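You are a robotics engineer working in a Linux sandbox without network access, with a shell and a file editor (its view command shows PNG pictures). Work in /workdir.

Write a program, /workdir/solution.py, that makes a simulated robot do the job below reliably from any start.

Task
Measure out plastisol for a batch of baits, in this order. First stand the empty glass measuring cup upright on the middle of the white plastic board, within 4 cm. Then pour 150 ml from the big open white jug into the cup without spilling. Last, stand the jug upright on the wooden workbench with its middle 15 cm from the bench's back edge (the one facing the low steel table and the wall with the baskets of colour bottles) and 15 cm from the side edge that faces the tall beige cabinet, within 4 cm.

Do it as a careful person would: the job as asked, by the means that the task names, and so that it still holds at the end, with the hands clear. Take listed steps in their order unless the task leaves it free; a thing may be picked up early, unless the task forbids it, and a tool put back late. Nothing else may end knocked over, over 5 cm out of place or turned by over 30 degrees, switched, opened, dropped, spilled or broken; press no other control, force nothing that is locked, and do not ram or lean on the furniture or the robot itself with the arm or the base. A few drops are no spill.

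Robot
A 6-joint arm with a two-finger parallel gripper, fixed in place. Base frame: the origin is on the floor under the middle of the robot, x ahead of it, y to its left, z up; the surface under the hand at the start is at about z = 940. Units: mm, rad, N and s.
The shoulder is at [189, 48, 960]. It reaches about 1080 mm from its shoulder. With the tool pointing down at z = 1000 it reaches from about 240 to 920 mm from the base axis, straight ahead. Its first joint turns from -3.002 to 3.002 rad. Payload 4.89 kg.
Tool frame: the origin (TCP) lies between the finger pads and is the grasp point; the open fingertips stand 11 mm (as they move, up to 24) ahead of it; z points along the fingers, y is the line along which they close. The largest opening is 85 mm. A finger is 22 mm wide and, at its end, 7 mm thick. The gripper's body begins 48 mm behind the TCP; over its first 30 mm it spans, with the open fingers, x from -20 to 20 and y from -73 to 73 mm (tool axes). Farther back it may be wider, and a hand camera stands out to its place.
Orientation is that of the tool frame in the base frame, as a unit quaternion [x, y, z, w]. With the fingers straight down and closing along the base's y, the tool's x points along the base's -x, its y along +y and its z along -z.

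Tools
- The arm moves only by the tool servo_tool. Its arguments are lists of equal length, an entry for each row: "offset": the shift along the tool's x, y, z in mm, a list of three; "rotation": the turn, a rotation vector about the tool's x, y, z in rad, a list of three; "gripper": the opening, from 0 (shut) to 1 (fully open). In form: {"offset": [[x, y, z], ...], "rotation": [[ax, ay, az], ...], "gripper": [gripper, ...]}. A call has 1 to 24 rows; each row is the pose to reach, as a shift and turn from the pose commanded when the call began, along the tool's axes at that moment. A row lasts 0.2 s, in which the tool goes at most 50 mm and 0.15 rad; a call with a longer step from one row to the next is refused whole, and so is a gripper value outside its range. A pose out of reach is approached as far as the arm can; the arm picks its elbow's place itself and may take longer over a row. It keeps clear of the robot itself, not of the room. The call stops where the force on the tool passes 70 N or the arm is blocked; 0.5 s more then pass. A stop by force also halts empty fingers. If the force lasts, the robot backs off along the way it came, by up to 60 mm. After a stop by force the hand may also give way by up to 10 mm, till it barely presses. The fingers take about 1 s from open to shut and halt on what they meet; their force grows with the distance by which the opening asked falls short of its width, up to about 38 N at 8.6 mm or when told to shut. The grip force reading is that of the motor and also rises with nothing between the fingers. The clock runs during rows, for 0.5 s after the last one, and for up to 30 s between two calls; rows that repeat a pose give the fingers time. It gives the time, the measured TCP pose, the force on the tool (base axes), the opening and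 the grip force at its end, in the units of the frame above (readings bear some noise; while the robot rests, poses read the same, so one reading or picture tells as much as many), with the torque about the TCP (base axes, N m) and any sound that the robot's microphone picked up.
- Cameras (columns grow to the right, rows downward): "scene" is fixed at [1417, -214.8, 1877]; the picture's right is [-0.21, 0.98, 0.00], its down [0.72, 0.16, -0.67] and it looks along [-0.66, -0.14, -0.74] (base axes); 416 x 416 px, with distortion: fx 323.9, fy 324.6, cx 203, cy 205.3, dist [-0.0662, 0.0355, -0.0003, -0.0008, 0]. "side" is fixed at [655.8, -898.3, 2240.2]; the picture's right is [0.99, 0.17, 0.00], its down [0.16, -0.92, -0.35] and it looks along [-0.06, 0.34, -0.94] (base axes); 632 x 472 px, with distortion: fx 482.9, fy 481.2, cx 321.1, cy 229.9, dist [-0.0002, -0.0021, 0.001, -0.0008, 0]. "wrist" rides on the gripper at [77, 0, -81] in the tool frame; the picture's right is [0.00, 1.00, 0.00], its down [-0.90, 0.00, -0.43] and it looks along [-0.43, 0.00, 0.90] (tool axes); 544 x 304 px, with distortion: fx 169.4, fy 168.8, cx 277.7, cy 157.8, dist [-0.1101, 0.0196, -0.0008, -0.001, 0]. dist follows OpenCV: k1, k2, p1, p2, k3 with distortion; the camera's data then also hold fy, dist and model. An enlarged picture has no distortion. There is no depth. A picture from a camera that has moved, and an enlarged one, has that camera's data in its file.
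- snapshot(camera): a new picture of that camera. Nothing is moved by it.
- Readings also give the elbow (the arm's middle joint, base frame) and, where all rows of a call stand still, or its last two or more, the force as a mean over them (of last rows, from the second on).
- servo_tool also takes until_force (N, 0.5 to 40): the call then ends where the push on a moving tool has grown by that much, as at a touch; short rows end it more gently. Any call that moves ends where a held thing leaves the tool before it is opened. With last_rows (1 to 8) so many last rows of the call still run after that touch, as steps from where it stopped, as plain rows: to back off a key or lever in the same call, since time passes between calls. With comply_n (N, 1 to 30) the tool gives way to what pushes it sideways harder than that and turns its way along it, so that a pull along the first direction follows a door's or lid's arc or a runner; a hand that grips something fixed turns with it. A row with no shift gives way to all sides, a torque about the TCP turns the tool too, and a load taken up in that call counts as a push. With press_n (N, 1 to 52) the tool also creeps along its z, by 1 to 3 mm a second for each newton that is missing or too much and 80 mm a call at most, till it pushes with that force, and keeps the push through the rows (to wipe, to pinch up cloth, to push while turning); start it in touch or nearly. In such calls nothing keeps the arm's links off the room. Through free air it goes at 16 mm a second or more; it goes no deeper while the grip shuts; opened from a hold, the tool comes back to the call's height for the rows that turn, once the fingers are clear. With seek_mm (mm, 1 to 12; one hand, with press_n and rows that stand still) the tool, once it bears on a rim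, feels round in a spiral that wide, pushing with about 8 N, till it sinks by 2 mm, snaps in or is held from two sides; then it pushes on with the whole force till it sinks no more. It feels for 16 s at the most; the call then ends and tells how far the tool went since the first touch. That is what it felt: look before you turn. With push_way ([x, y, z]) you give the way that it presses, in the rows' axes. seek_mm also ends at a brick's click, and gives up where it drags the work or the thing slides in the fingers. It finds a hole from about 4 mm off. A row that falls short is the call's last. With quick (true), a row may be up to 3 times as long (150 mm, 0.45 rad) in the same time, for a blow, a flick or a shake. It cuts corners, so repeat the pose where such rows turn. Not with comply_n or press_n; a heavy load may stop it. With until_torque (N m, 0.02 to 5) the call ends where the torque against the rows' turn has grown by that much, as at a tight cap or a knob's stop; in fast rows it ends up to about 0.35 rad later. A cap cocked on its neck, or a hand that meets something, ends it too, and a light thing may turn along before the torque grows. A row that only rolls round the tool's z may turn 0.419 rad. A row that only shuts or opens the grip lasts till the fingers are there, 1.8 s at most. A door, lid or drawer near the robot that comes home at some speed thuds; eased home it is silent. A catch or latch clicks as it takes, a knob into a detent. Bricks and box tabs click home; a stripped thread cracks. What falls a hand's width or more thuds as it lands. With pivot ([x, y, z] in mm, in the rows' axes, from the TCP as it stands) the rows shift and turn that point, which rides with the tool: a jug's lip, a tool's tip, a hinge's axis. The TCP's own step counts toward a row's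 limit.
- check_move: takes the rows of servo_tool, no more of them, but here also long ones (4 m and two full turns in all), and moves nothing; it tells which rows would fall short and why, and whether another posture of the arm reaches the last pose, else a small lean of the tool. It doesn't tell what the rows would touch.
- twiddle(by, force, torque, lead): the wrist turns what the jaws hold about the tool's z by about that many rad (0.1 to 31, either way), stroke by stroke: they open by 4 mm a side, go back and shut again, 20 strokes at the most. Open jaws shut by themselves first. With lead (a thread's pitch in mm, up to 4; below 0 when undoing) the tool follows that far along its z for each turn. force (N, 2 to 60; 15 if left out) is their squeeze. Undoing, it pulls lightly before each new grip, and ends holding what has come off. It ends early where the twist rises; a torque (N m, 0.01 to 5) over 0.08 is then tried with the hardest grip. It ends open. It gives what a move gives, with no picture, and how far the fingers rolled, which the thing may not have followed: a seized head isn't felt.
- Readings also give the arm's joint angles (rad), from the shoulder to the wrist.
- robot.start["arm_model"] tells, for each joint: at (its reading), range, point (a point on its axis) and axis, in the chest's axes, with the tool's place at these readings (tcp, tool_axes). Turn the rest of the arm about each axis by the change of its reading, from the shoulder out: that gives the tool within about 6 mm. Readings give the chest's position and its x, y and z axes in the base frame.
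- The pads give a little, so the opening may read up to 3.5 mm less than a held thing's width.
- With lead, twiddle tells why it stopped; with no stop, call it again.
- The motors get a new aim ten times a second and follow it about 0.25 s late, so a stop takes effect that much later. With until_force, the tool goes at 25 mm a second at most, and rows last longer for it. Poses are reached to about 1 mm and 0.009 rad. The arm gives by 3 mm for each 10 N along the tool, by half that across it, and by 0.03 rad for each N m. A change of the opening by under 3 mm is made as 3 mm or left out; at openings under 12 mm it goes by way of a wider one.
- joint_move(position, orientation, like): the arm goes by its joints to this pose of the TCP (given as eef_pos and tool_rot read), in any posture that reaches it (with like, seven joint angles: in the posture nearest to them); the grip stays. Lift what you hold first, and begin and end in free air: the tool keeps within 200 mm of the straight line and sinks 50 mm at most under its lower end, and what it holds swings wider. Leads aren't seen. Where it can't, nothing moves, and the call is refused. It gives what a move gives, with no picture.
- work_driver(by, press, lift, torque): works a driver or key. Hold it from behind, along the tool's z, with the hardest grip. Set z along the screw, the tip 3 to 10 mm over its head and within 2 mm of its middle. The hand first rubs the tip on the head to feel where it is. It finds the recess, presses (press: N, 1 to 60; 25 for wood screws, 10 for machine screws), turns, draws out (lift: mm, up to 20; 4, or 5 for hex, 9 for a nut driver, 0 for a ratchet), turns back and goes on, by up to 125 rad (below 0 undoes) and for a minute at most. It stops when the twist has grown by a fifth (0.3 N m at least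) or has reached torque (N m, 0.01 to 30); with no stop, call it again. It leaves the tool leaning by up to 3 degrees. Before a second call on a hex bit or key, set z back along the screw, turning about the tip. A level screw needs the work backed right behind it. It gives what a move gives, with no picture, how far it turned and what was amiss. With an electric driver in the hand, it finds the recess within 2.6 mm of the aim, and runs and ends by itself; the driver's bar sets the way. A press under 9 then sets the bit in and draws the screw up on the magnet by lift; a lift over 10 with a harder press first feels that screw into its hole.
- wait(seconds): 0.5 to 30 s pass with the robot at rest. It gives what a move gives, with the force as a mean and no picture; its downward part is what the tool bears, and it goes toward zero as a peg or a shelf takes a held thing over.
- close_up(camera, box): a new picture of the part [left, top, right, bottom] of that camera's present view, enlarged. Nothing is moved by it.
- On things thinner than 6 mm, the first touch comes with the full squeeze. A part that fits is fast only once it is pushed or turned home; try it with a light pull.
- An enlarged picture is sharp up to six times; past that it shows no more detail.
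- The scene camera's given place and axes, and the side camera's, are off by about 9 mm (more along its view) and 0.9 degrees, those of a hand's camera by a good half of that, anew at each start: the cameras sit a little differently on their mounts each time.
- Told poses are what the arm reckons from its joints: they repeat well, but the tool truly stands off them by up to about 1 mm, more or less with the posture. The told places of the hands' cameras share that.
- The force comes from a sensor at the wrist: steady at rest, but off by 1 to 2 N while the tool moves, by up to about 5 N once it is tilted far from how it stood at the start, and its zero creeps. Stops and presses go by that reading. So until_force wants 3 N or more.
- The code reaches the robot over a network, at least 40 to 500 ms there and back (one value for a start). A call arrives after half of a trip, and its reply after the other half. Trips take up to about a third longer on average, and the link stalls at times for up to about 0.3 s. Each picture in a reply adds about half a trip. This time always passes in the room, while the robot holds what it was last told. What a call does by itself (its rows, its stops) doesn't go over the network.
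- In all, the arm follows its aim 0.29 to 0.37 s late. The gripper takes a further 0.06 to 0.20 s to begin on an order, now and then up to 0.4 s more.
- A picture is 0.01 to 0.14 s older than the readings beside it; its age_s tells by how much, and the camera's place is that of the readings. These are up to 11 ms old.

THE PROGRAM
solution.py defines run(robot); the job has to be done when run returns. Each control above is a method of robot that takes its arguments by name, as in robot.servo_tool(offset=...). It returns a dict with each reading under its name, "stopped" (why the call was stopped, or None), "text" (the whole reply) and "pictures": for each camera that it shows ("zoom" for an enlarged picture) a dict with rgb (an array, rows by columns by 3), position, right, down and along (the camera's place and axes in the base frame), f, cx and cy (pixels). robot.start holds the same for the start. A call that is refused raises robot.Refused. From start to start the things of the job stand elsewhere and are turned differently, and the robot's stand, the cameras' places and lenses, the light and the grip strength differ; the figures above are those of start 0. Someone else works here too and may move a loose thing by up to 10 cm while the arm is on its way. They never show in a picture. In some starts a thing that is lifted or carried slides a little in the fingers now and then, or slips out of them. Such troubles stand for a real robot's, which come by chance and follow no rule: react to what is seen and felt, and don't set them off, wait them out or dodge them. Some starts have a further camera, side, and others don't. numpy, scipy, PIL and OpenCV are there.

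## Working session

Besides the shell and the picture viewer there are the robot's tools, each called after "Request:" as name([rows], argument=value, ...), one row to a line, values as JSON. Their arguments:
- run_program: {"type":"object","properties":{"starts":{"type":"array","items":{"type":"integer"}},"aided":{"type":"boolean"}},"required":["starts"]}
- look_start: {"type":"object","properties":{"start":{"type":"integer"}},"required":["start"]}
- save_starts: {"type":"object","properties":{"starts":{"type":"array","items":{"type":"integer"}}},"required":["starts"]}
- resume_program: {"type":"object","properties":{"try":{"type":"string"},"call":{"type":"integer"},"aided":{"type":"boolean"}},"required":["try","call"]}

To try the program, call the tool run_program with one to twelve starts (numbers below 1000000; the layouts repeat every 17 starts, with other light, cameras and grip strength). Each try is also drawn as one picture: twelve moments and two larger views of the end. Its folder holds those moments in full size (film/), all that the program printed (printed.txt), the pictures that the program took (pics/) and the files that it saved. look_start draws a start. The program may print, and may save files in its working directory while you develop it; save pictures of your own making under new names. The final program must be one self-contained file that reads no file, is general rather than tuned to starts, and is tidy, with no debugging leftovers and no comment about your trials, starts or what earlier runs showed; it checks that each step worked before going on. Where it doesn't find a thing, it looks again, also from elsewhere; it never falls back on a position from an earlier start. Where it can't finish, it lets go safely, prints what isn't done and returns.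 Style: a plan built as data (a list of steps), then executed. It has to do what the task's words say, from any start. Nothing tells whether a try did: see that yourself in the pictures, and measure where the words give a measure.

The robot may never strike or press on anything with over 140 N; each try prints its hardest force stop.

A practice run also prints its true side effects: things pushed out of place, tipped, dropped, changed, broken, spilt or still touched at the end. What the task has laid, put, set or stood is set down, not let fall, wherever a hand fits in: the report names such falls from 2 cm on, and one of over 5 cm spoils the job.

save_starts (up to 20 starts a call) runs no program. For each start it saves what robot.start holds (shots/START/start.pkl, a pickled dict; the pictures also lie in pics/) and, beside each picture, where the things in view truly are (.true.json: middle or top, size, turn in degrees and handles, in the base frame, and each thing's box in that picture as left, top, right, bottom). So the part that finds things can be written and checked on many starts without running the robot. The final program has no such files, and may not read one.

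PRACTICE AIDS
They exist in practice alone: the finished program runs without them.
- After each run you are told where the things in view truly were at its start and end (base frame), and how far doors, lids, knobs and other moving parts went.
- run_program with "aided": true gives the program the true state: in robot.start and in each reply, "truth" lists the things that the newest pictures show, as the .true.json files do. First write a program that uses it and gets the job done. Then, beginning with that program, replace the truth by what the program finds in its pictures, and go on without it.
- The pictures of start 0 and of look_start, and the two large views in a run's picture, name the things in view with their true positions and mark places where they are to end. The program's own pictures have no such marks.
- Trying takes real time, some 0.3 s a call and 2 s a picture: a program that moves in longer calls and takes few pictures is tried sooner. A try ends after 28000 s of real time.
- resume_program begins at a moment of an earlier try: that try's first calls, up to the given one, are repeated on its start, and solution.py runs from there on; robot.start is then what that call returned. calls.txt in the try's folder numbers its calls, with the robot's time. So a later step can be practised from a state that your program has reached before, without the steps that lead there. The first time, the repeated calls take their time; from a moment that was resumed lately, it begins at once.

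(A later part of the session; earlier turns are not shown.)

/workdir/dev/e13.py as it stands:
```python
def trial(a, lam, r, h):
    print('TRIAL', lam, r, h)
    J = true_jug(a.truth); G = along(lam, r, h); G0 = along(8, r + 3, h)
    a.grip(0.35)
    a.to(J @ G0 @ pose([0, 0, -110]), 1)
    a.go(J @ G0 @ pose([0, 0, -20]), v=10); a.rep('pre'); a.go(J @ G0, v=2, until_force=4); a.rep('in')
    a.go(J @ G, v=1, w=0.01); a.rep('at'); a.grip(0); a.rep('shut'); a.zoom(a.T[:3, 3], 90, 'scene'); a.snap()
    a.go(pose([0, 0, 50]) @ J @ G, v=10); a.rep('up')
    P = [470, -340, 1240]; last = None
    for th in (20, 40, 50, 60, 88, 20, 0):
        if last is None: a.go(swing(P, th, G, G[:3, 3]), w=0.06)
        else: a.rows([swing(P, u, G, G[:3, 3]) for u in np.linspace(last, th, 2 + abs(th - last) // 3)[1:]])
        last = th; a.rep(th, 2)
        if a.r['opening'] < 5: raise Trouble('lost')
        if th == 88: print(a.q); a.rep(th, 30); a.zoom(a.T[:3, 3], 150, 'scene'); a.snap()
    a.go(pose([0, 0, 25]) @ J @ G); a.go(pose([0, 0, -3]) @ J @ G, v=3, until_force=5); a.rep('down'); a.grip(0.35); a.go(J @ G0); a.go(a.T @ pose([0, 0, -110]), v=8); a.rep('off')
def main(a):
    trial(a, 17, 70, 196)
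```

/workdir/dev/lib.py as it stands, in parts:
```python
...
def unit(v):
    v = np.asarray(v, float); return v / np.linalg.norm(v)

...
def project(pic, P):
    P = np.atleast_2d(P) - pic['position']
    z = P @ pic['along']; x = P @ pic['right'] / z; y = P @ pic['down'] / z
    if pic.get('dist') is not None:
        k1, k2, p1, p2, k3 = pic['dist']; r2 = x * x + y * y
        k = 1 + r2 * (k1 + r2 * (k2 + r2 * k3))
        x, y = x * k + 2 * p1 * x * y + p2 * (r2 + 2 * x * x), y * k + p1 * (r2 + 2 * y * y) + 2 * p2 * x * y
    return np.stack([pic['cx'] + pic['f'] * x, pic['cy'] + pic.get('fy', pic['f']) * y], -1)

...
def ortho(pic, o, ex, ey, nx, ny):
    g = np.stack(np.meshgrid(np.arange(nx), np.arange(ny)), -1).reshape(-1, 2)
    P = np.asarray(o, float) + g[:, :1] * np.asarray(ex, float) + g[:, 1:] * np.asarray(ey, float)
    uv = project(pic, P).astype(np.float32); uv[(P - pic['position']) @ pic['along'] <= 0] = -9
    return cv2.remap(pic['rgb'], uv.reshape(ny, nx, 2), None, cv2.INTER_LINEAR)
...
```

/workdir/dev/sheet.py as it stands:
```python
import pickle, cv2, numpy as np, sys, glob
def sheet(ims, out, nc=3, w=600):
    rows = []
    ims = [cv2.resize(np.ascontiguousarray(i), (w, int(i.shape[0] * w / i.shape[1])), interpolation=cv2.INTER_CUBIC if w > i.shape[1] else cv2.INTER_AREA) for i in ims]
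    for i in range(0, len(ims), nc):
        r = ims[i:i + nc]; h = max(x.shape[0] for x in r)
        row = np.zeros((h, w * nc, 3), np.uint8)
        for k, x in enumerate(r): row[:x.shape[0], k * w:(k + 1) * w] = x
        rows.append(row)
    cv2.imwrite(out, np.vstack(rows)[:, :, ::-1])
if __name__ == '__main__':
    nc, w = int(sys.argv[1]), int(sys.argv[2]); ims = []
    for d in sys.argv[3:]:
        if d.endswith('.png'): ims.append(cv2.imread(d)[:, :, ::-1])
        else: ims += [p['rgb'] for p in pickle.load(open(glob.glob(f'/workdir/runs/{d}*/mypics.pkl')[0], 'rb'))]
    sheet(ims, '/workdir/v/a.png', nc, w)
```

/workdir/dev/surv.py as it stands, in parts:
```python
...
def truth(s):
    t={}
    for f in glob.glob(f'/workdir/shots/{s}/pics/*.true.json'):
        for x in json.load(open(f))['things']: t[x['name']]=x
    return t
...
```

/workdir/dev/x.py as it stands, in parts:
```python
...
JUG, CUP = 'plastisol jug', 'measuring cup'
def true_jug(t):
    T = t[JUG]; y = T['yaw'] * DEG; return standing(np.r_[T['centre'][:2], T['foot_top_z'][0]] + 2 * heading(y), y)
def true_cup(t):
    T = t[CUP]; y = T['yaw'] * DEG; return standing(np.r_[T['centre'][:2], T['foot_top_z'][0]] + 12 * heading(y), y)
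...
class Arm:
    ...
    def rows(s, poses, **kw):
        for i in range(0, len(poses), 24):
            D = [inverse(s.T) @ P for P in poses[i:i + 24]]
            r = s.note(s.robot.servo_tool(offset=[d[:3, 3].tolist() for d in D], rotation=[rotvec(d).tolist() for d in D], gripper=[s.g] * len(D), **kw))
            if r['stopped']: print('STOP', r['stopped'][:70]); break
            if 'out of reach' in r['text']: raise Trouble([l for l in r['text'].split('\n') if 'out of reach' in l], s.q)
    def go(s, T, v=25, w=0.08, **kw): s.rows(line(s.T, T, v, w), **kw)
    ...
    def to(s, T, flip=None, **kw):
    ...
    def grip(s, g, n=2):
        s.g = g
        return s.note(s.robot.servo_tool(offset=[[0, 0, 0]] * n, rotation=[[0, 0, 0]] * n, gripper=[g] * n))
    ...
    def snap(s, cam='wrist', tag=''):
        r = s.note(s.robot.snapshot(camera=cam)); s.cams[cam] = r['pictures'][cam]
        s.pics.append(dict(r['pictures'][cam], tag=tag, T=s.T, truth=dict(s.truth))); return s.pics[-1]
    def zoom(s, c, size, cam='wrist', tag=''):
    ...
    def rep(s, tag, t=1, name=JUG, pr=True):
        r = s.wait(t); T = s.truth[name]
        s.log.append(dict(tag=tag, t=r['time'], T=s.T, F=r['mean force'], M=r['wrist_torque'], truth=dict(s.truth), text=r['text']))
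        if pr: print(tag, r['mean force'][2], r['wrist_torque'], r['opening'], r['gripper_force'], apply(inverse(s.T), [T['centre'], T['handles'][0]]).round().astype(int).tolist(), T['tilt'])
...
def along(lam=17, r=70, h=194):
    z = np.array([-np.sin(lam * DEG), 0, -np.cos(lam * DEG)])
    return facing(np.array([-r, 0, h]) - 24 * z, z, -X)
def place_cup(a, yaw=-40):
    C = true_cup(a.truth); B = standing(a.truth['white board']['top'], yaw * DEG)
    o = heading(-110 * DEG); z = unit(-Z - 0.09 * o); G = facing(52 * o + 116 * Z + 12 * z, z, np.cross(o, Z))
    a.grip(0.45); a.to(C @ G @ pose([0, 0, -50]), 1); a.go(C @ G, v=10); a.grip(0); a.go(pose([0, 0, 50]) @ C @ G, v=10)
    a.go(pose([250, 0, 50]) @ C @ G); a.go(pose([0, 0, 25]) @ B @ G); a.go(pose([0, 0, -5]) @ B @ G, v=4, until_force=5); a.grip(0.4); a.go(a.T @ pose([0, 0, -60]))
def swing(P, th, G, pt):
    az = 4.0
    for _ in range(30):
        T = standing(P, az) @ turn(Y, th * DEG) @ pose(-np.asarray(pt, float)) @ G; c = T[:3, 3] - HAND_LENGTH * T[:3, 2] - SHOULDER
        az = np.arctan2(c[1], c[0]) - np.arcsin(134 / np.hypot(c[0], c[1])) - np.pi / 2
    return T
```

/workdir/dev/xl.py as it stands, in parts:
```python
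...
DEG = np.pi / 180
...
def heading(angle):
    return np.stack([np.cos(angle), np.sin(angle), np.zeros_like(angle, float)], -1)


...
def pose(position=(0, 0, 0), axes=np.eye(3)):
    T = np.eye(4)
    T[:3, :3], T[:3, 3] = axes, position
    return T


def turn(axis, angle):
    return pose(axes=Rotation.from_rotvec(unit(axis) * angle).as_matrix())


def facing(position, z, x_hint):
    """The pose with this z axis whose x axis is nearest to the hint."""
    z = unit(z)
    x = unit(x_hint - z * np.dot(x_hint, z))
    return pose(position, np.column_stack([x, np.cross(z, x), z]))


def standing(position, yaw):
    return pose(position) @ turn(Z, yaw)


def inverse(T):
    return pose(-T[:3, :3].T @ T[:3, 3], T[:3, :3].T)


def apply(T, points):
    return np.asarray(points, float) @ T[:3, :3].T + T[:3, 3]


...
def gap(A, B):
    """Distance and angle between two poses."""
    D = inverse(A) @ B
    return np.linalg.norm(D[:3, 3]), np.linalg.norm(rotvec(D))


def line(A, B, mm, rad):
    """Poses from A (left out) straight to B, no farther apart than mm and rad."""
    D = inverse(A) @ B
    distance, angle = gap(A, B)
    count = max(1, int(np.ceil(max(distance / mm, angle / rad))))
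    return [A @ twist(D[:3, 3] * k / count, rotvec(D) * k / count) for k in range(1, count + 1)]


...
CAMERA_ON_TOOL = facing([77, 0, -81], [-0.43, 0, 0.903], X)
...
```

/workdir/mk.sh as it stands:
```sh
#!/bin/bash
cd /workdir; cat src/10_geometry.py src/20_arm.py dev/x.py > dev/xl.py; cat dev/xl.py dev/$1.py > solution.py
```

Request:
run_program(starts=[11], aided=true)

```text
start 11: the program ran to its end; ended at 16 s after 9 calls; force stops 0; side effects: none; picture: runs/025_start11/film.png
truly, at the start (base frame, mm): measuring cup middle [320.0, -500.0, 998.0], turned 0.0 degrees; white board top [730.0, -372.0, 950.0], turned 0.0 degrees; plastisol jug middle [381.0, -339.0, 1084.0], turned -82.0 degrees; workbench top top [720.0, -630.0, 940.0], turned 0.0 degrees; brown stonefly middle [392.0, -700.0, 947.0], turned 170.0 degrees; black stonefly middle [351.0, -745.0, 947.0], turned 55.0 degrees; brown stonefly middle [434.0, -708.0, 947.0], turned 150.0 degrees
truly, at the end (base frame, mm): measuring cup middle [320.0, -500.0, 998.0], turned 0.0 degrees; white board top [730.0, -372.0, 950.0], turned 0.0 degrees; plastisol jug middle [381.0, -339.0, 1084.0], turned -82.0 degrees; workbench top top [720.0, -630.0, 940.0], turned 0.0 degrees; plastic board middle [730.0, -372.0, 945.0], turned 0.0 degrees
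```

```bash
cd /workdir/dev; cat > g1.py <<'E'
from lib import *; from sheet import sheet
P=pickle.load(open('../runs/025_start11/mypics.pkl','rb')); ims=[]
for p,k in zip(P,(0,1)):
    T=p['T']; ex,ez=T[:3,k],T[:3,2]
    im=ortho(p,T[:3,3]-110*ex-180*ez,ex/4,ez/4,880,860); im=(255*(im/255.)**.6).astype(np.uint8)
    for x in range(-100,101,20): cv2.line(im,((x+110)*4,0),((x+110)*4,860),(255,0,0),1); cv2.putText(im,str(x),((x+110)*4,14),0,.5,(255,255,0))
    for z in range(-160,30,20): cv2.line(im,(0,(z+180)*4),(880,(z+180)*4),(255,0,0),1); cv2.putText(im,str(z),(0,(z+180)*4),0,.5,(255,255,0))
    ims.append(im)
sheet(ims,'../v/a.png',2,880)
E
python g1.py
```

```text
(no output)
```

View /workdir/v/a.png

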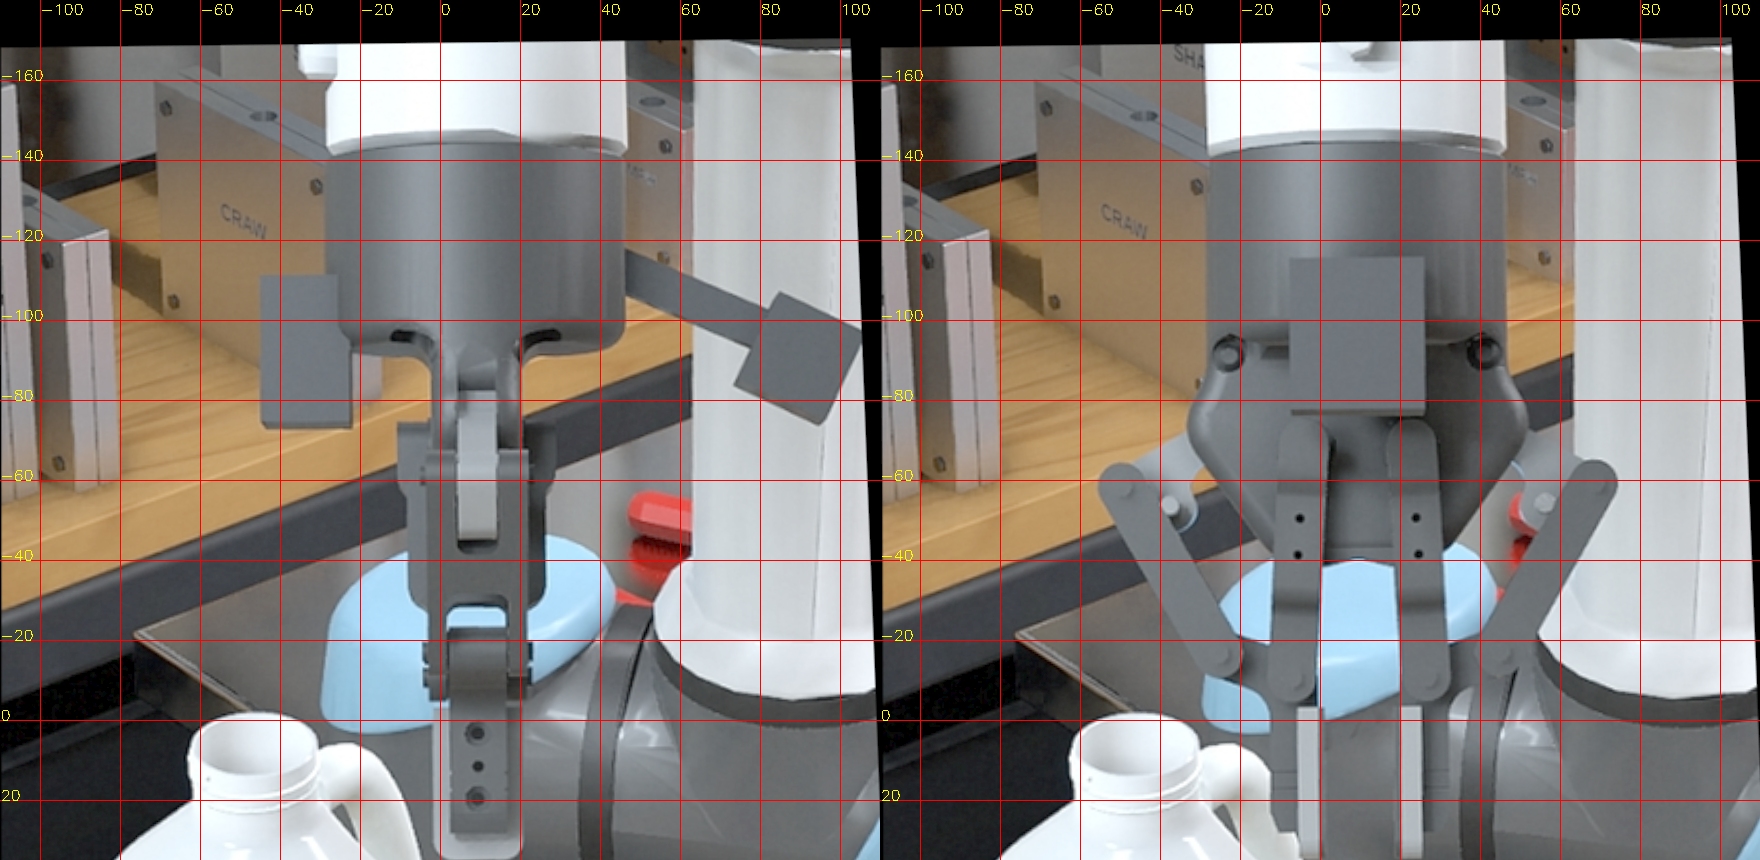

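```bash
cd /workdir; sed -i 's/trial(a, 17, 70, 196)/trial(a, 15, 61, 208)/; s/G0 = along(8, r + 3, h)/G0 = along(10, r + 1, h)/; s/; a.snap()$//' dev/e13.py; ./mk.sh e13
```

```text
(no output)
```

Request:
run_program(starts=[11,5], aided=true)

```text
start 11: the program ran to its end; ended at 120 s after 38 calls; force stops 0; side effects: jug is still touched; picture: runs/026_start11/film.png
truly, at the start (base frame, mm): measuring cup middle [320.0, -500.0, 998.0], turned 0.0 degrees; white board top [730.0, -372.0, 950.0], turned 0.0 degrees; plastisol jug middle [381.0, -339.0, 1084.0], turned -82.0 degrees; workbench top top [720.0, -630.0, 940.0], turned 0.0 degrees; brown stonefly middle [392.0, -700.0, 947.0], turned 170.0 degrees; black stonefly middle [351.0, -745.0, 947.0], turned 55.0 degrees; brown stonefly middle [434.0, -708.0, 947.0], turned 150.0 degrees
truly, at the end (base frame, mm): measuring cup middle [320.0, -500.0, 998.0], turned 0.0 degrees; white board top [730.0, -372.0, 950.0], turned 0.0 degrees; plastisol jug middle [383.0, -312.0, 1095.0], turned -79.0 degrees; workbench top top [720.0, -630.0, 940.0], turned 0.0 degrees; plastic board middle [730.0, -372.0, 945.0], turned 0.0 degrees
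TRIAL 15 61 208
pre -0.58 [0.1, 0.01, 0.0] 30.4 0.0 [[-70, 0, 96], [-1, 0, 25]] 0
in -0.2 [0.01, -0.01, 0.0] 30.4 0.1 [[-70, 0, 77], [-1, 0, 6]] 0
at -0.89 [0.04, -0.05, -0.02] 30.4 0.1 [[-74, 0, 70], [1, -1, 5]] 0
shut -0.88 [0.03, -0.04, -0.03] 16.8 20.5 [[-74, 0, 70], [2, 0, 6]] 0
up -6.93 [-0.12, -0.05, -0.04] 16.8 20.4 [[-44, 0, 99], [-6, 0, 8]] 27
20 -7.38 [-0.08, -0.23, -0.11] 16.8 20.4 [[-71, -2, 82], [-3, 0, 11]] 26
40 -8.06 [-0.1, -0.08, -0.18] 16.8 20.7 [[-81, -2, 71], [-1, 0, 10]] 36
50 -7.84 [-0.08, 0.09, -0.12] 16.8 21.1 [[-81, -2, 70], [-1, 0, 11]] 46
60 -8.08 [-0.07, 0.23, -0.13] 16.8 21.1 [[-81, -2, 70], [-2, 0, 11]] 56
88 -8.72 [-0.13, 0.5, 0.06] 16.8 20.4 [[-81, -1, 70], [-2, 0, 11]] 84
[-1.459 -0.129  2.225  2.107 -0.223  1.581]
88 -8.81 [-0.12, 0.47, 0.05] 16.8 20.6 [[-81, 0, 70], [-2, 0, 11]] 84
20 -7.34 [-0.08, -0.29, -0.16] 16.8 20.3 [[-77, 0, 77], [-2, -1, 11]] 21
0 -7.13 [-0.03, -0.23, -0.04] 16.8 20.8 [[-54, 0, 98], [-6, 0, 12]] 21
STOP stopped in row 2: the force on the tool changed by as much as was aske
down -7.12 [0.1, 0.0, -0.02] 16.8 21.1 [[-59, 4, 94], [-6, 0, 10]] 17
STOP stopped in row 5: the held thing left the tool; the commanded pose is 
off -0.79 [-0.03, -0.02, -0.01] 29.6 0.2 [[-42, 7, 105], [7, 4, 18]] 15

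start 5: the program ran to its end; ended at 113 s after 38 calls; force stops 0; side effects: jug is still touched; picture: runs/026_start5/film.png
truly, at the start (base frame, mm): measuring cup middle [320.0, -550.0, 998.0], turned 0.0 degrees; white board top [730.0, -422.0, 950.0], turned 0.0 degrees; plastisol jug middle [349.0, -374.0, 1084.0], turned -93.0 degrees; workbench top top [720.0, -680.0, 940.0], turned 0.0 degrees
truly, at the end (base frame, mm): measuring cup middle [320.0, -550.0, 998.0], turned 0.0 degrees; white board top [730.0, -422.0, 950.0], turned 0.0 degrees; plastisol jug middle [356.0, -342.0, 1096.0], turned -89.0 degrees; workbench top top [720.0, -680.0, 940.0], turned 0.0 degrees
TRIAL 15 61 208
pre 0.39 [-0.09, -0.02, 0.0] 30.3 0.1 [[-70, 1, 97], [-1, 0, 26]] 0
in -0.19 [-0.08, 0.05, 0.01] 30.3 0.1 [[-70, 1, 77], [0, 0, 6]] 0
at 0.46 [-0.15, -0.02, -0.02] 30.3 0.1 [[-73, -1, 71], [2, 0, 6]] 0
shut 2.12 [-0.14, 0.08, -0.02] 16.8 22.9 [[-73, -1, 71], [2, 0, 6]] 0
up -5.29 [-0.1, 0.0, -0.01] 16.8 22.9 [[-40, 0, 102], [-6, 0, 8]] 29
20 -4.98 [-0.16, 0.19, -0.06] 16.8 22.6 [[-63, -1, 84], [-1, 0, 7]] 31
40 -4.47 [-0.12, 0.42, 0.01] 16.8 23.0 [[-75, 0, 69], [2, 0, 6]] 39
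50 -4.18 [-0.16, 0.68, -0.05] 16.8 22.4 [[-75, -1, 70], [1, 0, 7]] 49
60 -3.69 [-0.15, 0.85, -0.02] 16.8 22.8 [[-75, 0, 70], [1, 0, 7]] 59
88 -3.42 [-0.12, 0.85, -0.07] 16.8 22.7 [[-75, 0, 69], [2, 1, 6]] 87
[-1.457 -0.136  2.224  2.068 -0.227  1.552]
88 -3.44 [-0.12, 0.85, -0.06] 16.8 22.6 [[-75, 0, 69], [2, 1, 6]] 87
20 -4.75 [-0.14, 0.14, -0.04] 16.8 22.9 [[-73, 0, 75], [0, 1, 7]] 22
0 -5.29 [-0.05, -0.1, -0.04] 16.8 23.3 [[-51, 0, 96], [-5, 0, 8]] 22
STOP stopped in row 3: the force on the tool changed by as much as was aske
down -4.04 [-0.13, -0.05, 0.01] 16.8 22.9 [[-50, 3, 95], [-4, 0, 7]] 21
STOP stopped in row 5: the held thing left the tool; the commanded pose is 
off -0.04 [-0.05, -0.03, -0.01] 29.7 0.0 [[-36, 5, 107], [5, 3, 16]] 20
```

```bash
cd /workdir; cat >> dev/x.py <<'E'
def rocked(th): return pose([66, 0, 8]) @ turn(Y, th * DEG) @ pose([-66, 0, -8])
def take_jug(a):
    J = true_jug(a.truth); G = along(16, 61, 208); G0 = along(10, 62, 208)
    a.grip(0.35); a.to(J @ G0 @ pose([0, 0, -110]), 1)
    a.go(J @ G0, v=10); a.go(J @ G, v=2, w=0.02); a.rep('at'); a.grip(0); a.rep('shut')
    for t0 in (0, 10, 20, 30): a.rows([J @ rocked(t0 + k) @ G for k in (2, 4, 6, 8, 10)]); a.rep(t0 + 10)
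    a.go(pose([0, 0, 40]) @ a.T, v=10); a.rep('up')
    return J, G
def put_jug(a, J, G):
    a.go(pose([0, 0, 20]) @ J @ rocked(40) @ G, w=0.06); a.go(pose([0, 0, -5]) @ J @ rocked(40) @ G, v=3, until_force=4); a.rep('touch')
    print((a.T @ inverse(J @ rocked(40) @ G))[:3, 3].round(1), a.T[2, 3] - (J @ rocked(40) @ G)[2, 3])
    for t0 in (40, 30, 20, 10): a.rows([J @ rocked(t0 - k) @ G for k in (2, 4, 6, 8, 10)]); a.rep(t0 - 10)
    a.grip(0.35); a.go(J @ along(10, 62, 208)); a.go(a.T @ pose([0, 0, -110]), v=10); a.rep('off'); print(J[:3, 3], true_jug(a.truth)[:3, 3])
E
cat > dev/e15.py <<'E'
def main(a):
    place_cup(a)
    J, G = take_jug(a); C = true_cup(a.truth)[:3, 3] + 116 * Z
    P = [500, -400, 1250]
    a.go(swing(P, 40, G, G[:3, 3]), w=0.06); a.rows([swing(P, u, G, G[:3, 3]) for u in range(43, 89, 3)])
    AZ = 205 * DEG
    def lip(th): return standing(C - 10 * heading(AZ) + (42 + max(0, 100 - th) * 2.6 + max(0, th - 110) * 1.7) * Z, AZ) @ turn(Y, th * DEG) @ pose([-18, 0, -288]) @ G
    a.go(lip(88), w=0.04, v=15); a.rep('88', 3); f0 = a.log[-1]['F'][2]; print(a.q)
    for th in np.arange(90, 125, 2.):
        a.go(lip(th), w=0.02)
        for k in range(8): a.rep('p%.1f' % th, 0.5 if k < 5 else 2, pr=False)
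        F = np.round([l['F'][2] - f0 for l in a.log[-8:]], 2); print(th, a.truth[JUG]['tilt'], F, a.truth[CUP]['centre'])
        if F[-1] - F[0] > 0.1 or th == 100: a.zoom(C, 130, 'scene')
        if F[-1] > 1.8: break
    a.snap()
    a.go(lip(100), w=0.04); a.go(lip(88), w=0.04); a.rep('back'); print(a.log[-1]['F'][2] - f0, a.truth[CUP]); a.zoom(C - 58 * Z, 90, 'scene')
    a.go(swing(P, 88, G, G[:3, 3]), w=0.04, v=15); a.rows([swing(P, u, G, G[:3, 3]) for u in range(85, 39, -3)])
    b = a.truth['workbench top']['top']
    put_jug(a, standing([b[0] - 340, b[1] + 230, 940], -90 * DEG), G)
E
./mk.sh e15
```

```text
(no output)
```

Request:
run_program(starts=[11], aided=true)

```text
start 11: the program ran to its end; ended at 55 s after 27 calls; force stops 0; side effects: jug tipped; jug is still touched; picture: runs/027_start11/film.png
truly, at the start (base frame, mm): measuring cup middle [320.0, -500.0, 998.0], turned 0.0 degrees; white board top [730.0, -372.0, 950.0], turned 0.0 degrees; plastisol jug middle [381.0, -339.0, 1084.0], turned -82.0 degrees; workbench top top [720.0, -630.0, 940.0], turned 0.0 degrees; brown stonefly middle [392.0, -700.0, 947.0], turned 170.0 degrees; black stonefly middle [351.0, -745.0, 947.0], turned 55.0 degrees; brown stonefly middle [434.0, -708.0, 947.0], turned 150.0 degrees
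truly, at the end (base frame, mm): measuring cup middle [374.0, -545.0, 998.0], turned -10.0 degrees; white board top [730.0, -372.0, 950.0], turned 0.0 degrees; plastisol jug middle [396.0, -432.0, 1096.0], turned -80.0 degrees; workbench top top [720.0, -630.0, 940.0], turned 0.0 degrees; brown stonefly middle [392.0, -701.0, 947.0], turned 170.0 degrees; lime stonefly middle [560.0, -646.0, 948.0]; brown stonefly middle [434.0, -708.0, 947.0], turned 150.0 degrees; lime stonefly middle [557.0, -676.0, 948.0]; black stonefly middle [351.0, -746.0, 947.0], turned 55.0 degrees; lime stonefly middle [557.0, -705.0, 948.0]; olive grub middle [658.0, -643.0, 949.0], turned 3.0 degrees; olive grub middle [656.0, -662.0, 949.0], turned 2.0 degrees; plastic board middle [730.0, -372.0, 945.0], turned 0.0 degrees; olive grub middle [657.0, -682.0, 949.0], turned 4.0 degrees; plum stonefly middle [494.0, -798.0, 947.0], turned 82.0 degrees; olive grub middle [653.0, -702.0, 949.0], turned 1.0 degrees
at -0.94 [0.02, -0.04, -0.03] 30.0 0.0 [[-75, 0, 69], [1, 0, 5]] 0
shut -0.97 [0.02, -0.04, -0.02] 16.8 21.2 [[-75, 0, 69], [1, 0, 5]] 0
10 -1.27 [0.11, -0.08, -0.08] 16.8 20.9 [[-75, 1, 69], [1, 0, 6]] 10
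20 -7.65 [0.09, -0.03, -0.05] 16.8 20.8 [[-73, 1, 73], [1, 1, 5]] 23
30 -3.4 [0.31, -0.01, -0.02] 16.8 21.0 [[-70, 0, 76], [0, 0, 6]] 36
40 1.77 [0.44, -0.1, -0.13] 16.8 20.6 [[-71, 2, 75], [1, 0, 6]] 44
TROUBLE Trouble(['out of reach, approached as far as the arm can: row 1 (row 1: joint 3 at its end (1 is at the shoulder); short by 9.0 mm and 0.0 rad)'], array([-1.243,  0.972,  0.019,  0.023,  1.412,  0.108]))
```

```bash
cd /workdir; cat runs/027_start11/calls.txt | head -20 | cut -c1-220
```

```text
1 1.9 s servo_tool
2 3.8 s joint_move
3 5.8 s servo_tool
4 7.8 s servo_tool
5 10.0 s servo_tool
6 13.2 s servo_tool
7 16.0 s servo_tool
8 18.6 s servo_tool
9 20.4 s servo_tool
10 22.1 s servo_tool
11 23.7 s servo_tool
12 25.4 s joint_move
13 27.2 s joint_move
14 30.7 s servo_tool
15 32.7 s servo_tool
16 34.5 s wait
17 36.4 s servo_tool
18 38.2 s wait
19 40.2 s servo_tool
20 42.1 s wait
```

View /workdir/runs/027_start11/film.png

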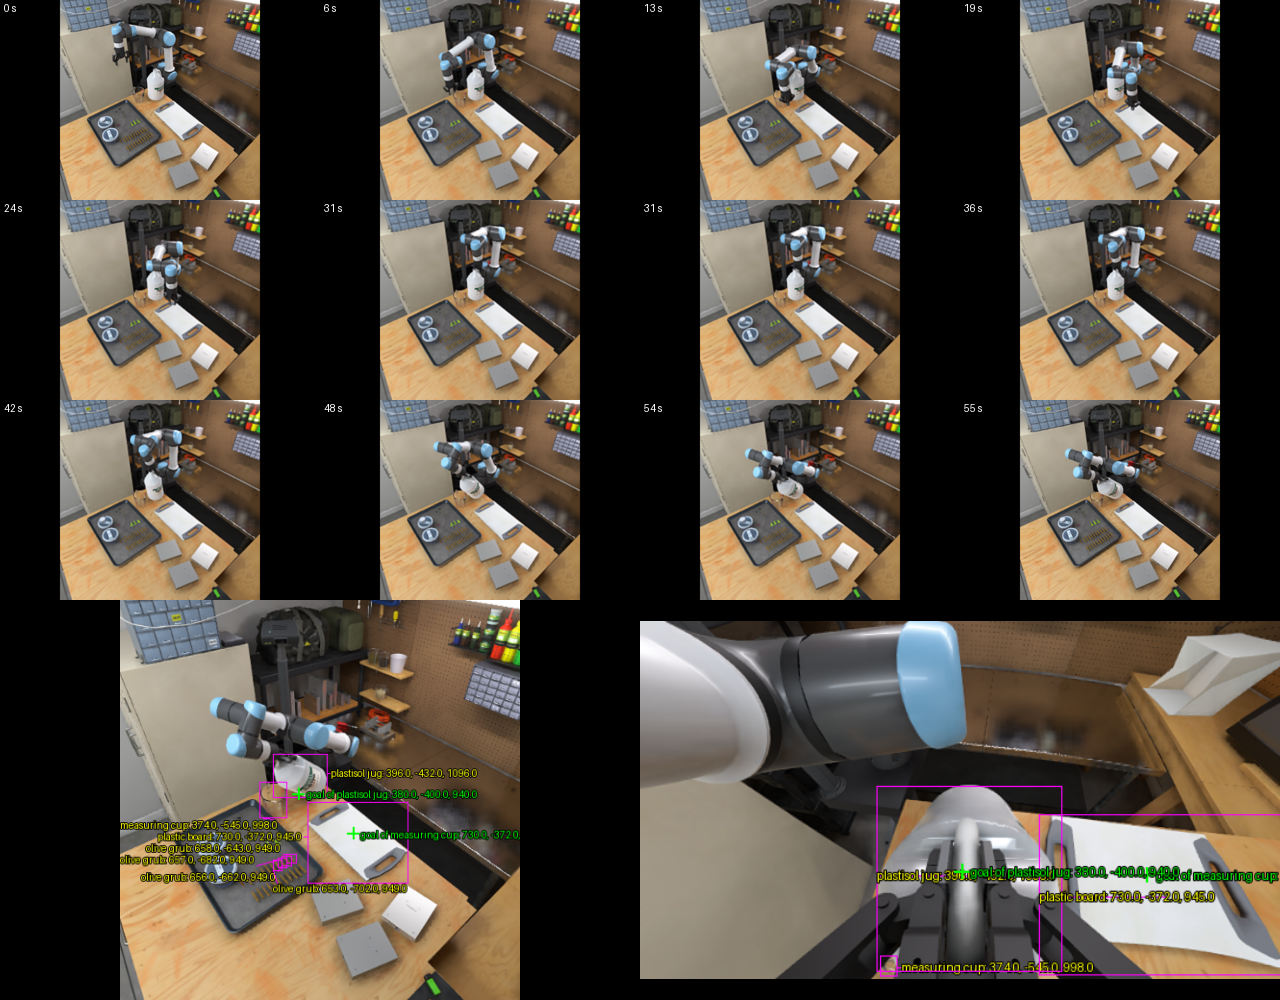

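```bash
cd /workdir; python - <<'E'
import cv2,glob,sys; sys.path.insert(0,'dev')
from sheet import sheet
f=sorted(glob.glob('runs/027_start11/film/*.png'))[:4]; ims=[cv2.imread(x)[:,:,::-1] for x in f]; print(ims[0].shape)
h,w=ims[0].shape[:2]; sheet([i[int(.3*h):int(.62*h),int(.25*w):int(.57*w)] for i in ims],'v/a.png',4,330)
E
```

```text
(400, 640, 3)
```

View /workdir/v/a.png

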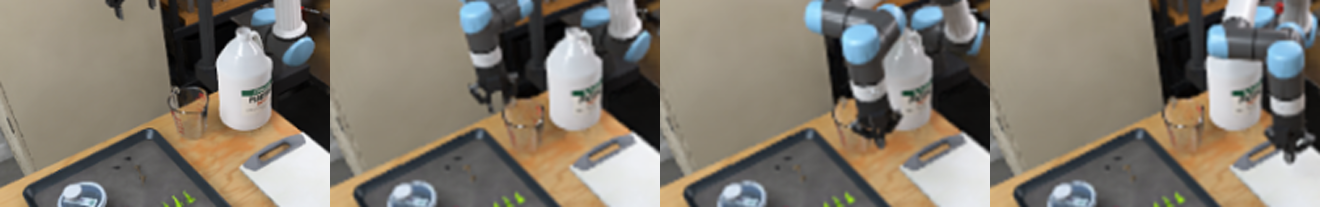

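```bash
cd /workdir; python - <<'E'
s=open('dev/x.py').read()
s=s.replace("a.to(C @ G @ pose([0, 0, -50]), 1); a.go(C @ G, v=10); a.grip(0)","a.to(C @ G @ pose([0, 0, -50]), 1)\n    for _ in range(3):\n        C = true_cup(a.truth); a.go(C @ G @ pose([0, 0, -50])); a.go(C @ G, v=10)\n        if gap(C, true_cup(a.truth))[0] < 5: break\n        a.go(C @ G @ pose([0, 0, -50]))\n    a.grip(0)")
s=s.replace("""    for t0 in (0, 10, 20, 30): a.rows([J @ rocked(t0 + k) @ G for k in (2, 4, 6, 8, 10)]); a.rep(t0 + 10)
    a.go(pose([0, 0, 40]) @ a.T, v=10); a.rep('up')""","    a.go(J @ pose([50, 0, 70]) @ G, v=6); a.rep('up')")
open('dev/x.py','w').write(s)
s=open('dev/e15.py').read()
s=s.replace("a.go(swing(P, 40, G, G[:3, 3]), w=0.06); a.rows([swing(P, u, G, G[:3, 3]) for u in range(43, 89, 3)])","a.go(swing(P, 10, G, G[:3, 3]), w=0.06); a.rows([swing(P, u, G, G[:3, 3]) for u in range(13, 89, 3)])").replace("[500, -400, 1250]","[450, -400, 1340]").replace("-90 * DEG","190 * DEG")
open('dev/e15.py','w').write(s)
E
./mk.sh e15
```

```text
(no output)
```

Request:
run_program(starts=[11], aided=true)

```text
start 11: the program ran to its end; ended at 394 s after 199 calls; force stops 0; side effects: jug was dropped, not set down; picture: runs/028_start11/film.png
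truly, at the start (base frame, mm): measuring cup middle [320.0, -500.0, 998.0], turned 0.0 degrees; white board top [730.0, -372.0, 950.0], turned 0.0 degrees; plastisol jug middle [381.0, -339.0, 1084.0], turned -82.0 degrees; workbench top top [720.0, -630.0, 940.0], turned 0.0 degrees; brown stonefly middle [392.0, -700.0, 947.0], turned 170.0 degrees; black stonefly middle [351.0, -745.0, 947.0], turned 55.0 degrees; brown stonefly middle [434.0, -708.0, 947.0], turned 150.0 degrees
truly, at the end (base frame, mm): measuring cup middle [713.0, -361.0, 1009.0], turned -34.0 degrees; white board top [730.0, -372.0, 950.0], turned 0.0 degrees; plastisol jug middle [501.0, -388.0, 1092.0], turned -174.0 degrees; workbench top top [720.0, -630.0, 940.0], turned 0.0 degrees; lime stonefly middle [560.0, -645.0, 948.0]
2, -0.02] 30.0 0.1 [[-75, 0, 70], [1, 0, 6]] 0
shut -0.82 [-0.01, -0.01, -0.01] 16.8 20.2 [[-74, 0, 70], [2, 0, 6]] 0
up -7.47 [-0.03, -0.02, -0.03] 16.8 20.5 [[-47, 0, 97], [-5, 0, 7]] 25
88 -9.61 [-0.21, 0.38, -0.14] 16.8 21.2 [[-93, -1, 61], [-8, -1, 9]] 79
[-0.906  0.517  1.333  1.093 -0.335  0.787]
90.0 81 [-0.33 -0.33 -0.31 -0.4  -0.35 -0.39 -0.39 -0.4 ] [713.0, -361.0, 1009.0]
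92.0 83 [-0.1  -0.08 -0.07 -0.07 -0.09 -0.08 -0.09 -0.12] [713.0, -361.0, 1009.0]
94.0 86 [-0.34 -0.33 -0.36 -0.35 -0.4  -0.4  -0.44 -0.4 ] [713.0, -361.0, 1009.0]
96.0 87 [-0.3  -0.29 -0.33 -0.34 -0.35 -0.36 -0.31 -0.33] [713.0, -361.0, 1009.0]
98.0 90 [-0.4  -0.41 -0.43 -0.43 -0.43 -0.42 -0.44 -0.5 ] [713.0, -361.0, 1009.0]
100.0 91 [-0.65 -0.67 -0.63 -0.63 -0.67 -0.63 -0.67 -0.71] [713.0, -361.0, 1009.0]
102.0 93 [-1.21 -1.18 -1.2  -1.2  -1.2  -1.21 -1.22 -1.26] [713.0, -361.0, 1009.0]
104.0 95 [-0.85 -0.83 -0.84 -0.85 -0.85 -0.83 -0.81 -0.79] [713.0, -361.0, 1009.0]
106.0 97 [-1.02 -0.91 -0.93 -0.93 -0.92 -0.91 -0.95 -0.96] [713.0, -361.0, 1009.0]
108.0 99 [-1.17 -1.18 -1.11 -1.12 -1.11 -1.12 -1.12 -1.17] [713.0, -361.0, 1009.0]
110.0 101 [-0.82 -0.82 -0.86 -0.83 -0.85 -0.82 -0.81 -0.75] [713.0, -361.0, 1009.0]
112.0 103 [-1.1  -1.13 -1.11 -1.13 -1.09 -1.07 -1.09 -1.06] [713.0, -361.0, 1009.0]
114.0 106 [-0.65 -0.44 -0.27 -0.19 -0.04  0.08  0.24  0.33] [713.0, -361.0, 1009.0]
116.0 107 [0.51 0.58 0.65 0.74 0.8  0.83 0.86 0.84] [713.0, -361.0, 1009.0]
118.0 109 [0.64 0.78 0.88 0.95 1.03 1.05 1.03 1.03] [713.0, -361.0, 1009.0]
120.0 111 [1.58 1.69 1.74 1.86 1.91 1.93 1.89 1.88] [713.0, -361.0, 1009.0]
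back -7.84 [-0.02, -0.07, -0.06] 16.8 20.7 [[-94, -1, 60], [-9, 0, 10]] 80
1.7699999999999996 {'name': 'measuring cup', 'centre': [713.0, -361.0, 1009.0], 'size': [154.0, 111.0, 116.0], 'yaw': -34.0, 'tilt': 0, 'foot_top_z': [951.0, 1067.0], 'handles': [[656.0, -323.0, 1023.0]]}
STOP stopped in row 16: the held thing left the tool; the commanded pose is
touch -1.9 [0.03, -0.44, -0.1] 0.0 16.9 [[50, 9, 251], [149, 11, 237]] 8
[-5.8  4.6 -1.9] -4.96354473728411
30 -1.59 [-0.06, -0.39, -0.16] 0.0 17.3 [[53, 8, 214], [149, 11, 184]] 8
20 -1.58 [-0.01, -0.38, -0.08] 0.0 16.9 [[56, 9, 174], [145, 12, 127]] 8
10 -0.87 [-0.04, -0.29, -0.05] 0.0 16.6 [[52, 9, 133], [131, 11, 72]] 8
0 -0.41 [-0.06, -0.24, -0.02] 0.0 17.3 [[62, 12, 98], [137, 19, 34]] 0
off -0.78 [0.01, -0.2, -0.03] 30.0 0.2 [[48, 10, 199], [105, 12, 118]] 9
[ 380. -400.  940.] [ 499.01095621 -388.20905693  937.        ]
```

```bash
cd /workdir; head -3 runs/028_start11/printed.txt; python dev/sheet.py 4 480 028_start11
```

```text
STOP stopped in row 8: the force on the tool changed by as much as was aske
at -0.81 [0.03, -0.02, -0.02] 30.0 0.1 [[-75, 0, 70], [1, 0, 6]] 0
shut -0.82 [-0.01, -0.01, -0.01] 16.8 20.2 [[-74, 0, 70], [2, 0, 6]] 0
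```

View /workdir/v/a.png

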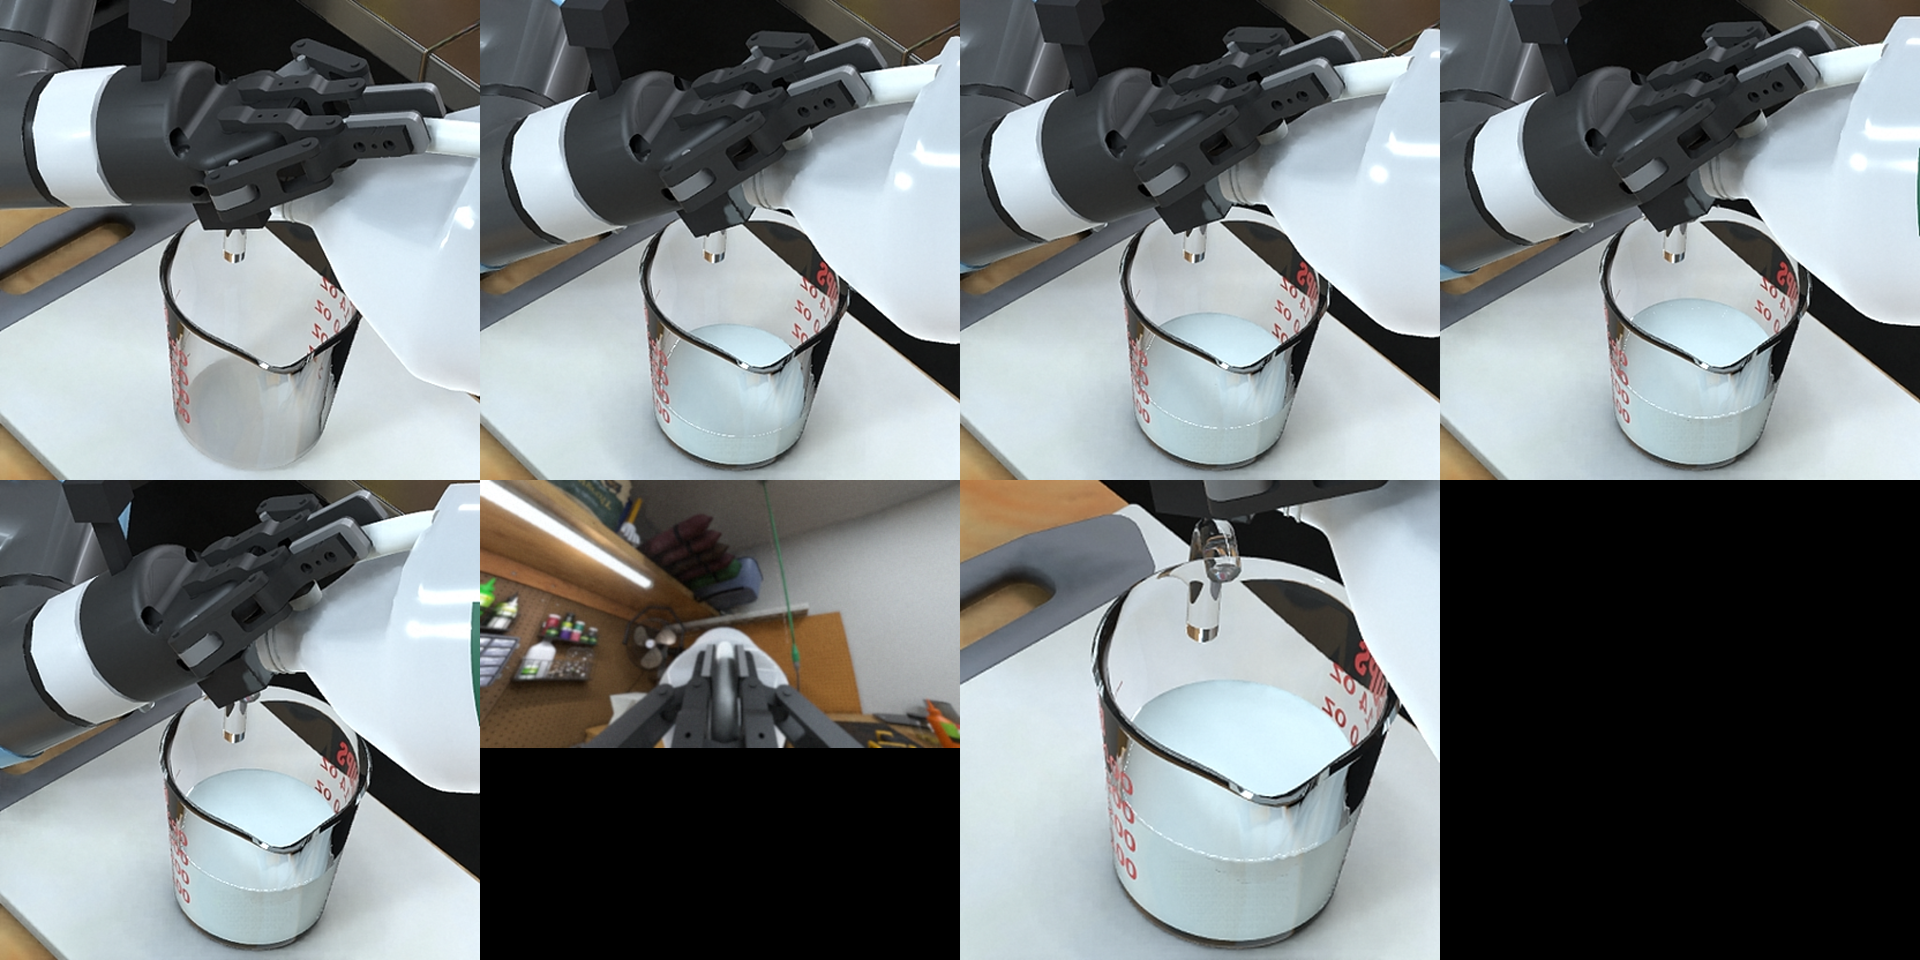

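```bash
cd /workdir; cat > dev/e16.py <<'E'
def look(a, eye, target, up=Z):
    T = facing(eye, np.asarray(target) - eye, up) @ inverse(CAMERA_ON_TOOL); a.to(T)
def main(a):
    a.snap('scene'); a.pics.pop(); a.truth.setdefault('workbench top', {'top': [720, -630, 940]})
    a.grip(1); C = true_cup(a.truth); print(C[:3, 3])
    for az, d, h in ((-90, 230, 45), (-70, 230, 150), (90, 230, 45), (130, 230, 45), (-130, 230, 45)):
        try: look(a, apply(C, d * heading(az * DEG) + h * Z), apply(C, [0, 0, h - 45 if h < 100 else 60]), -Z); a.zoom(apply(C, [0, 0, 58]), 85)
        except Trouble as e: print(az, e.args[0])
    look(a, apply(C, [0, 0, 330]), C[:3, 3], X); a.zoom(apply(C, [0, 0, 116]), 75)
E
./mk.sh e16
```

```text
(no output)
```

Request:
resume_program(try="028_start11", call=199, aided=true)

```text
start 11: the program ran to its end; ended at 415 s after 14 calls; force stops 0; side effects: jug was dropped, not set down; picture: runs/029_start11/film.png
truly, at the start (base frame, mm): measuring cup middle [320.0, -500.0, 998.0], turned 0.0 degrees; white board top [730.0, -372.0, 950.0], turned 0.0 degrees; plastisol jug middle [381.0, -339.0, 1084.0], turned -82.0 degrees; workbench top top [720.0, -630.0, 940.0], turned 0.0 degrees; brown stonefly middle [392.0, -700.0, 947.0], turned 170.0 degrees; black stonefly middle [351.0, -745.0, 947.0], turned 55.0 degrees; brown stonefly middle [434.0, -708.0, 947.0], turned 150.0 degrees
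truly, at the end (base frame, mm): measuring cup middle [713.0, -361.0, 1009.0], turned -34.0 degrees; white board top [730.0, -372.0, 950.0], turned 0.0 degrees; plastisol jug middle [501.0, -388.0, 1092.0], turned -174.0 degrees; workbench top top [720.0, -630.0, 940.0], turned 0.0 degrees; plastic board middle [730.0, -372.0, 945.0], turned 0.0 degrees; olive grub middle [724.0, -638.0, 949.0], turned 3.0 degrees; olive grub middle [658.0, -643.0, 949.0], turned 3.0 degrees; olive grub middle [724.0, -657.0, 949.0], turned 0.0 degrees; olive grub middle [656.0, -662.0, 949.0], turned 2.0 degrees; lime stonefly middle [560.0, -645.0, 948.0]; olive grub middle [724.0, -677.0, 949.0], turned 3.0 degrees; olive grub middle [657.0, -682.0, 949.0], turned 4.0 degrees; mould top middle [910.0, -625.0, 963.0], turned -18.0 degrees; olive grub middle [723.0, -697.0, 949.0], turned 1.0 degrees; lime stonefly middle [557.0, -676.0, 948.0]; olive grub middle [653.0, -702.0, 949.0], turned 1.0 degrees
[ 722.94845087 -367.71031484  951.        ]
-90 barred
-70 barred
-130 barred
```

```bash
cd /workdir/dev; cat > g2.py <<'E'
from lib import *; from sheet import sheet
P=pickle.load(open('../runs/029_start11/mypics.pkl','rb')); ims=[]; C=np.array([722.9,-367.7,951])
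for p in P[:2]:
    v=unit((C-p['position'])*[1,1,0]); ex=np.cross(v,Z)
    im=ortho(p,C-75*ex+130*Z,ex/5,-Z/5,750,750)
    for x in range(-60,61,20): cv2.line(im,((x+75)*5,730),((x+75)*5,750),(255,255,0),1); cv2.putText(im,str(x),((x+75)*5,730),0,.5,(255,0,255))
    for z in range(0,121,10): cv2.line(im,(0,(130-z)*5),(90,(130-z)*5),(255,255,0),1); cv2.putText(im,str(z),(0,(130-z)*5),0,.5,(255,255,0))
    ims.append(im)
ims.append(ortho(P[2],C+[-100,100,116],[.4,0,0],[0,-.4,0],500,500))
sheet(ims,'../v/a.png',3,660)
E
python g2.py
```

```text
(no output)
```

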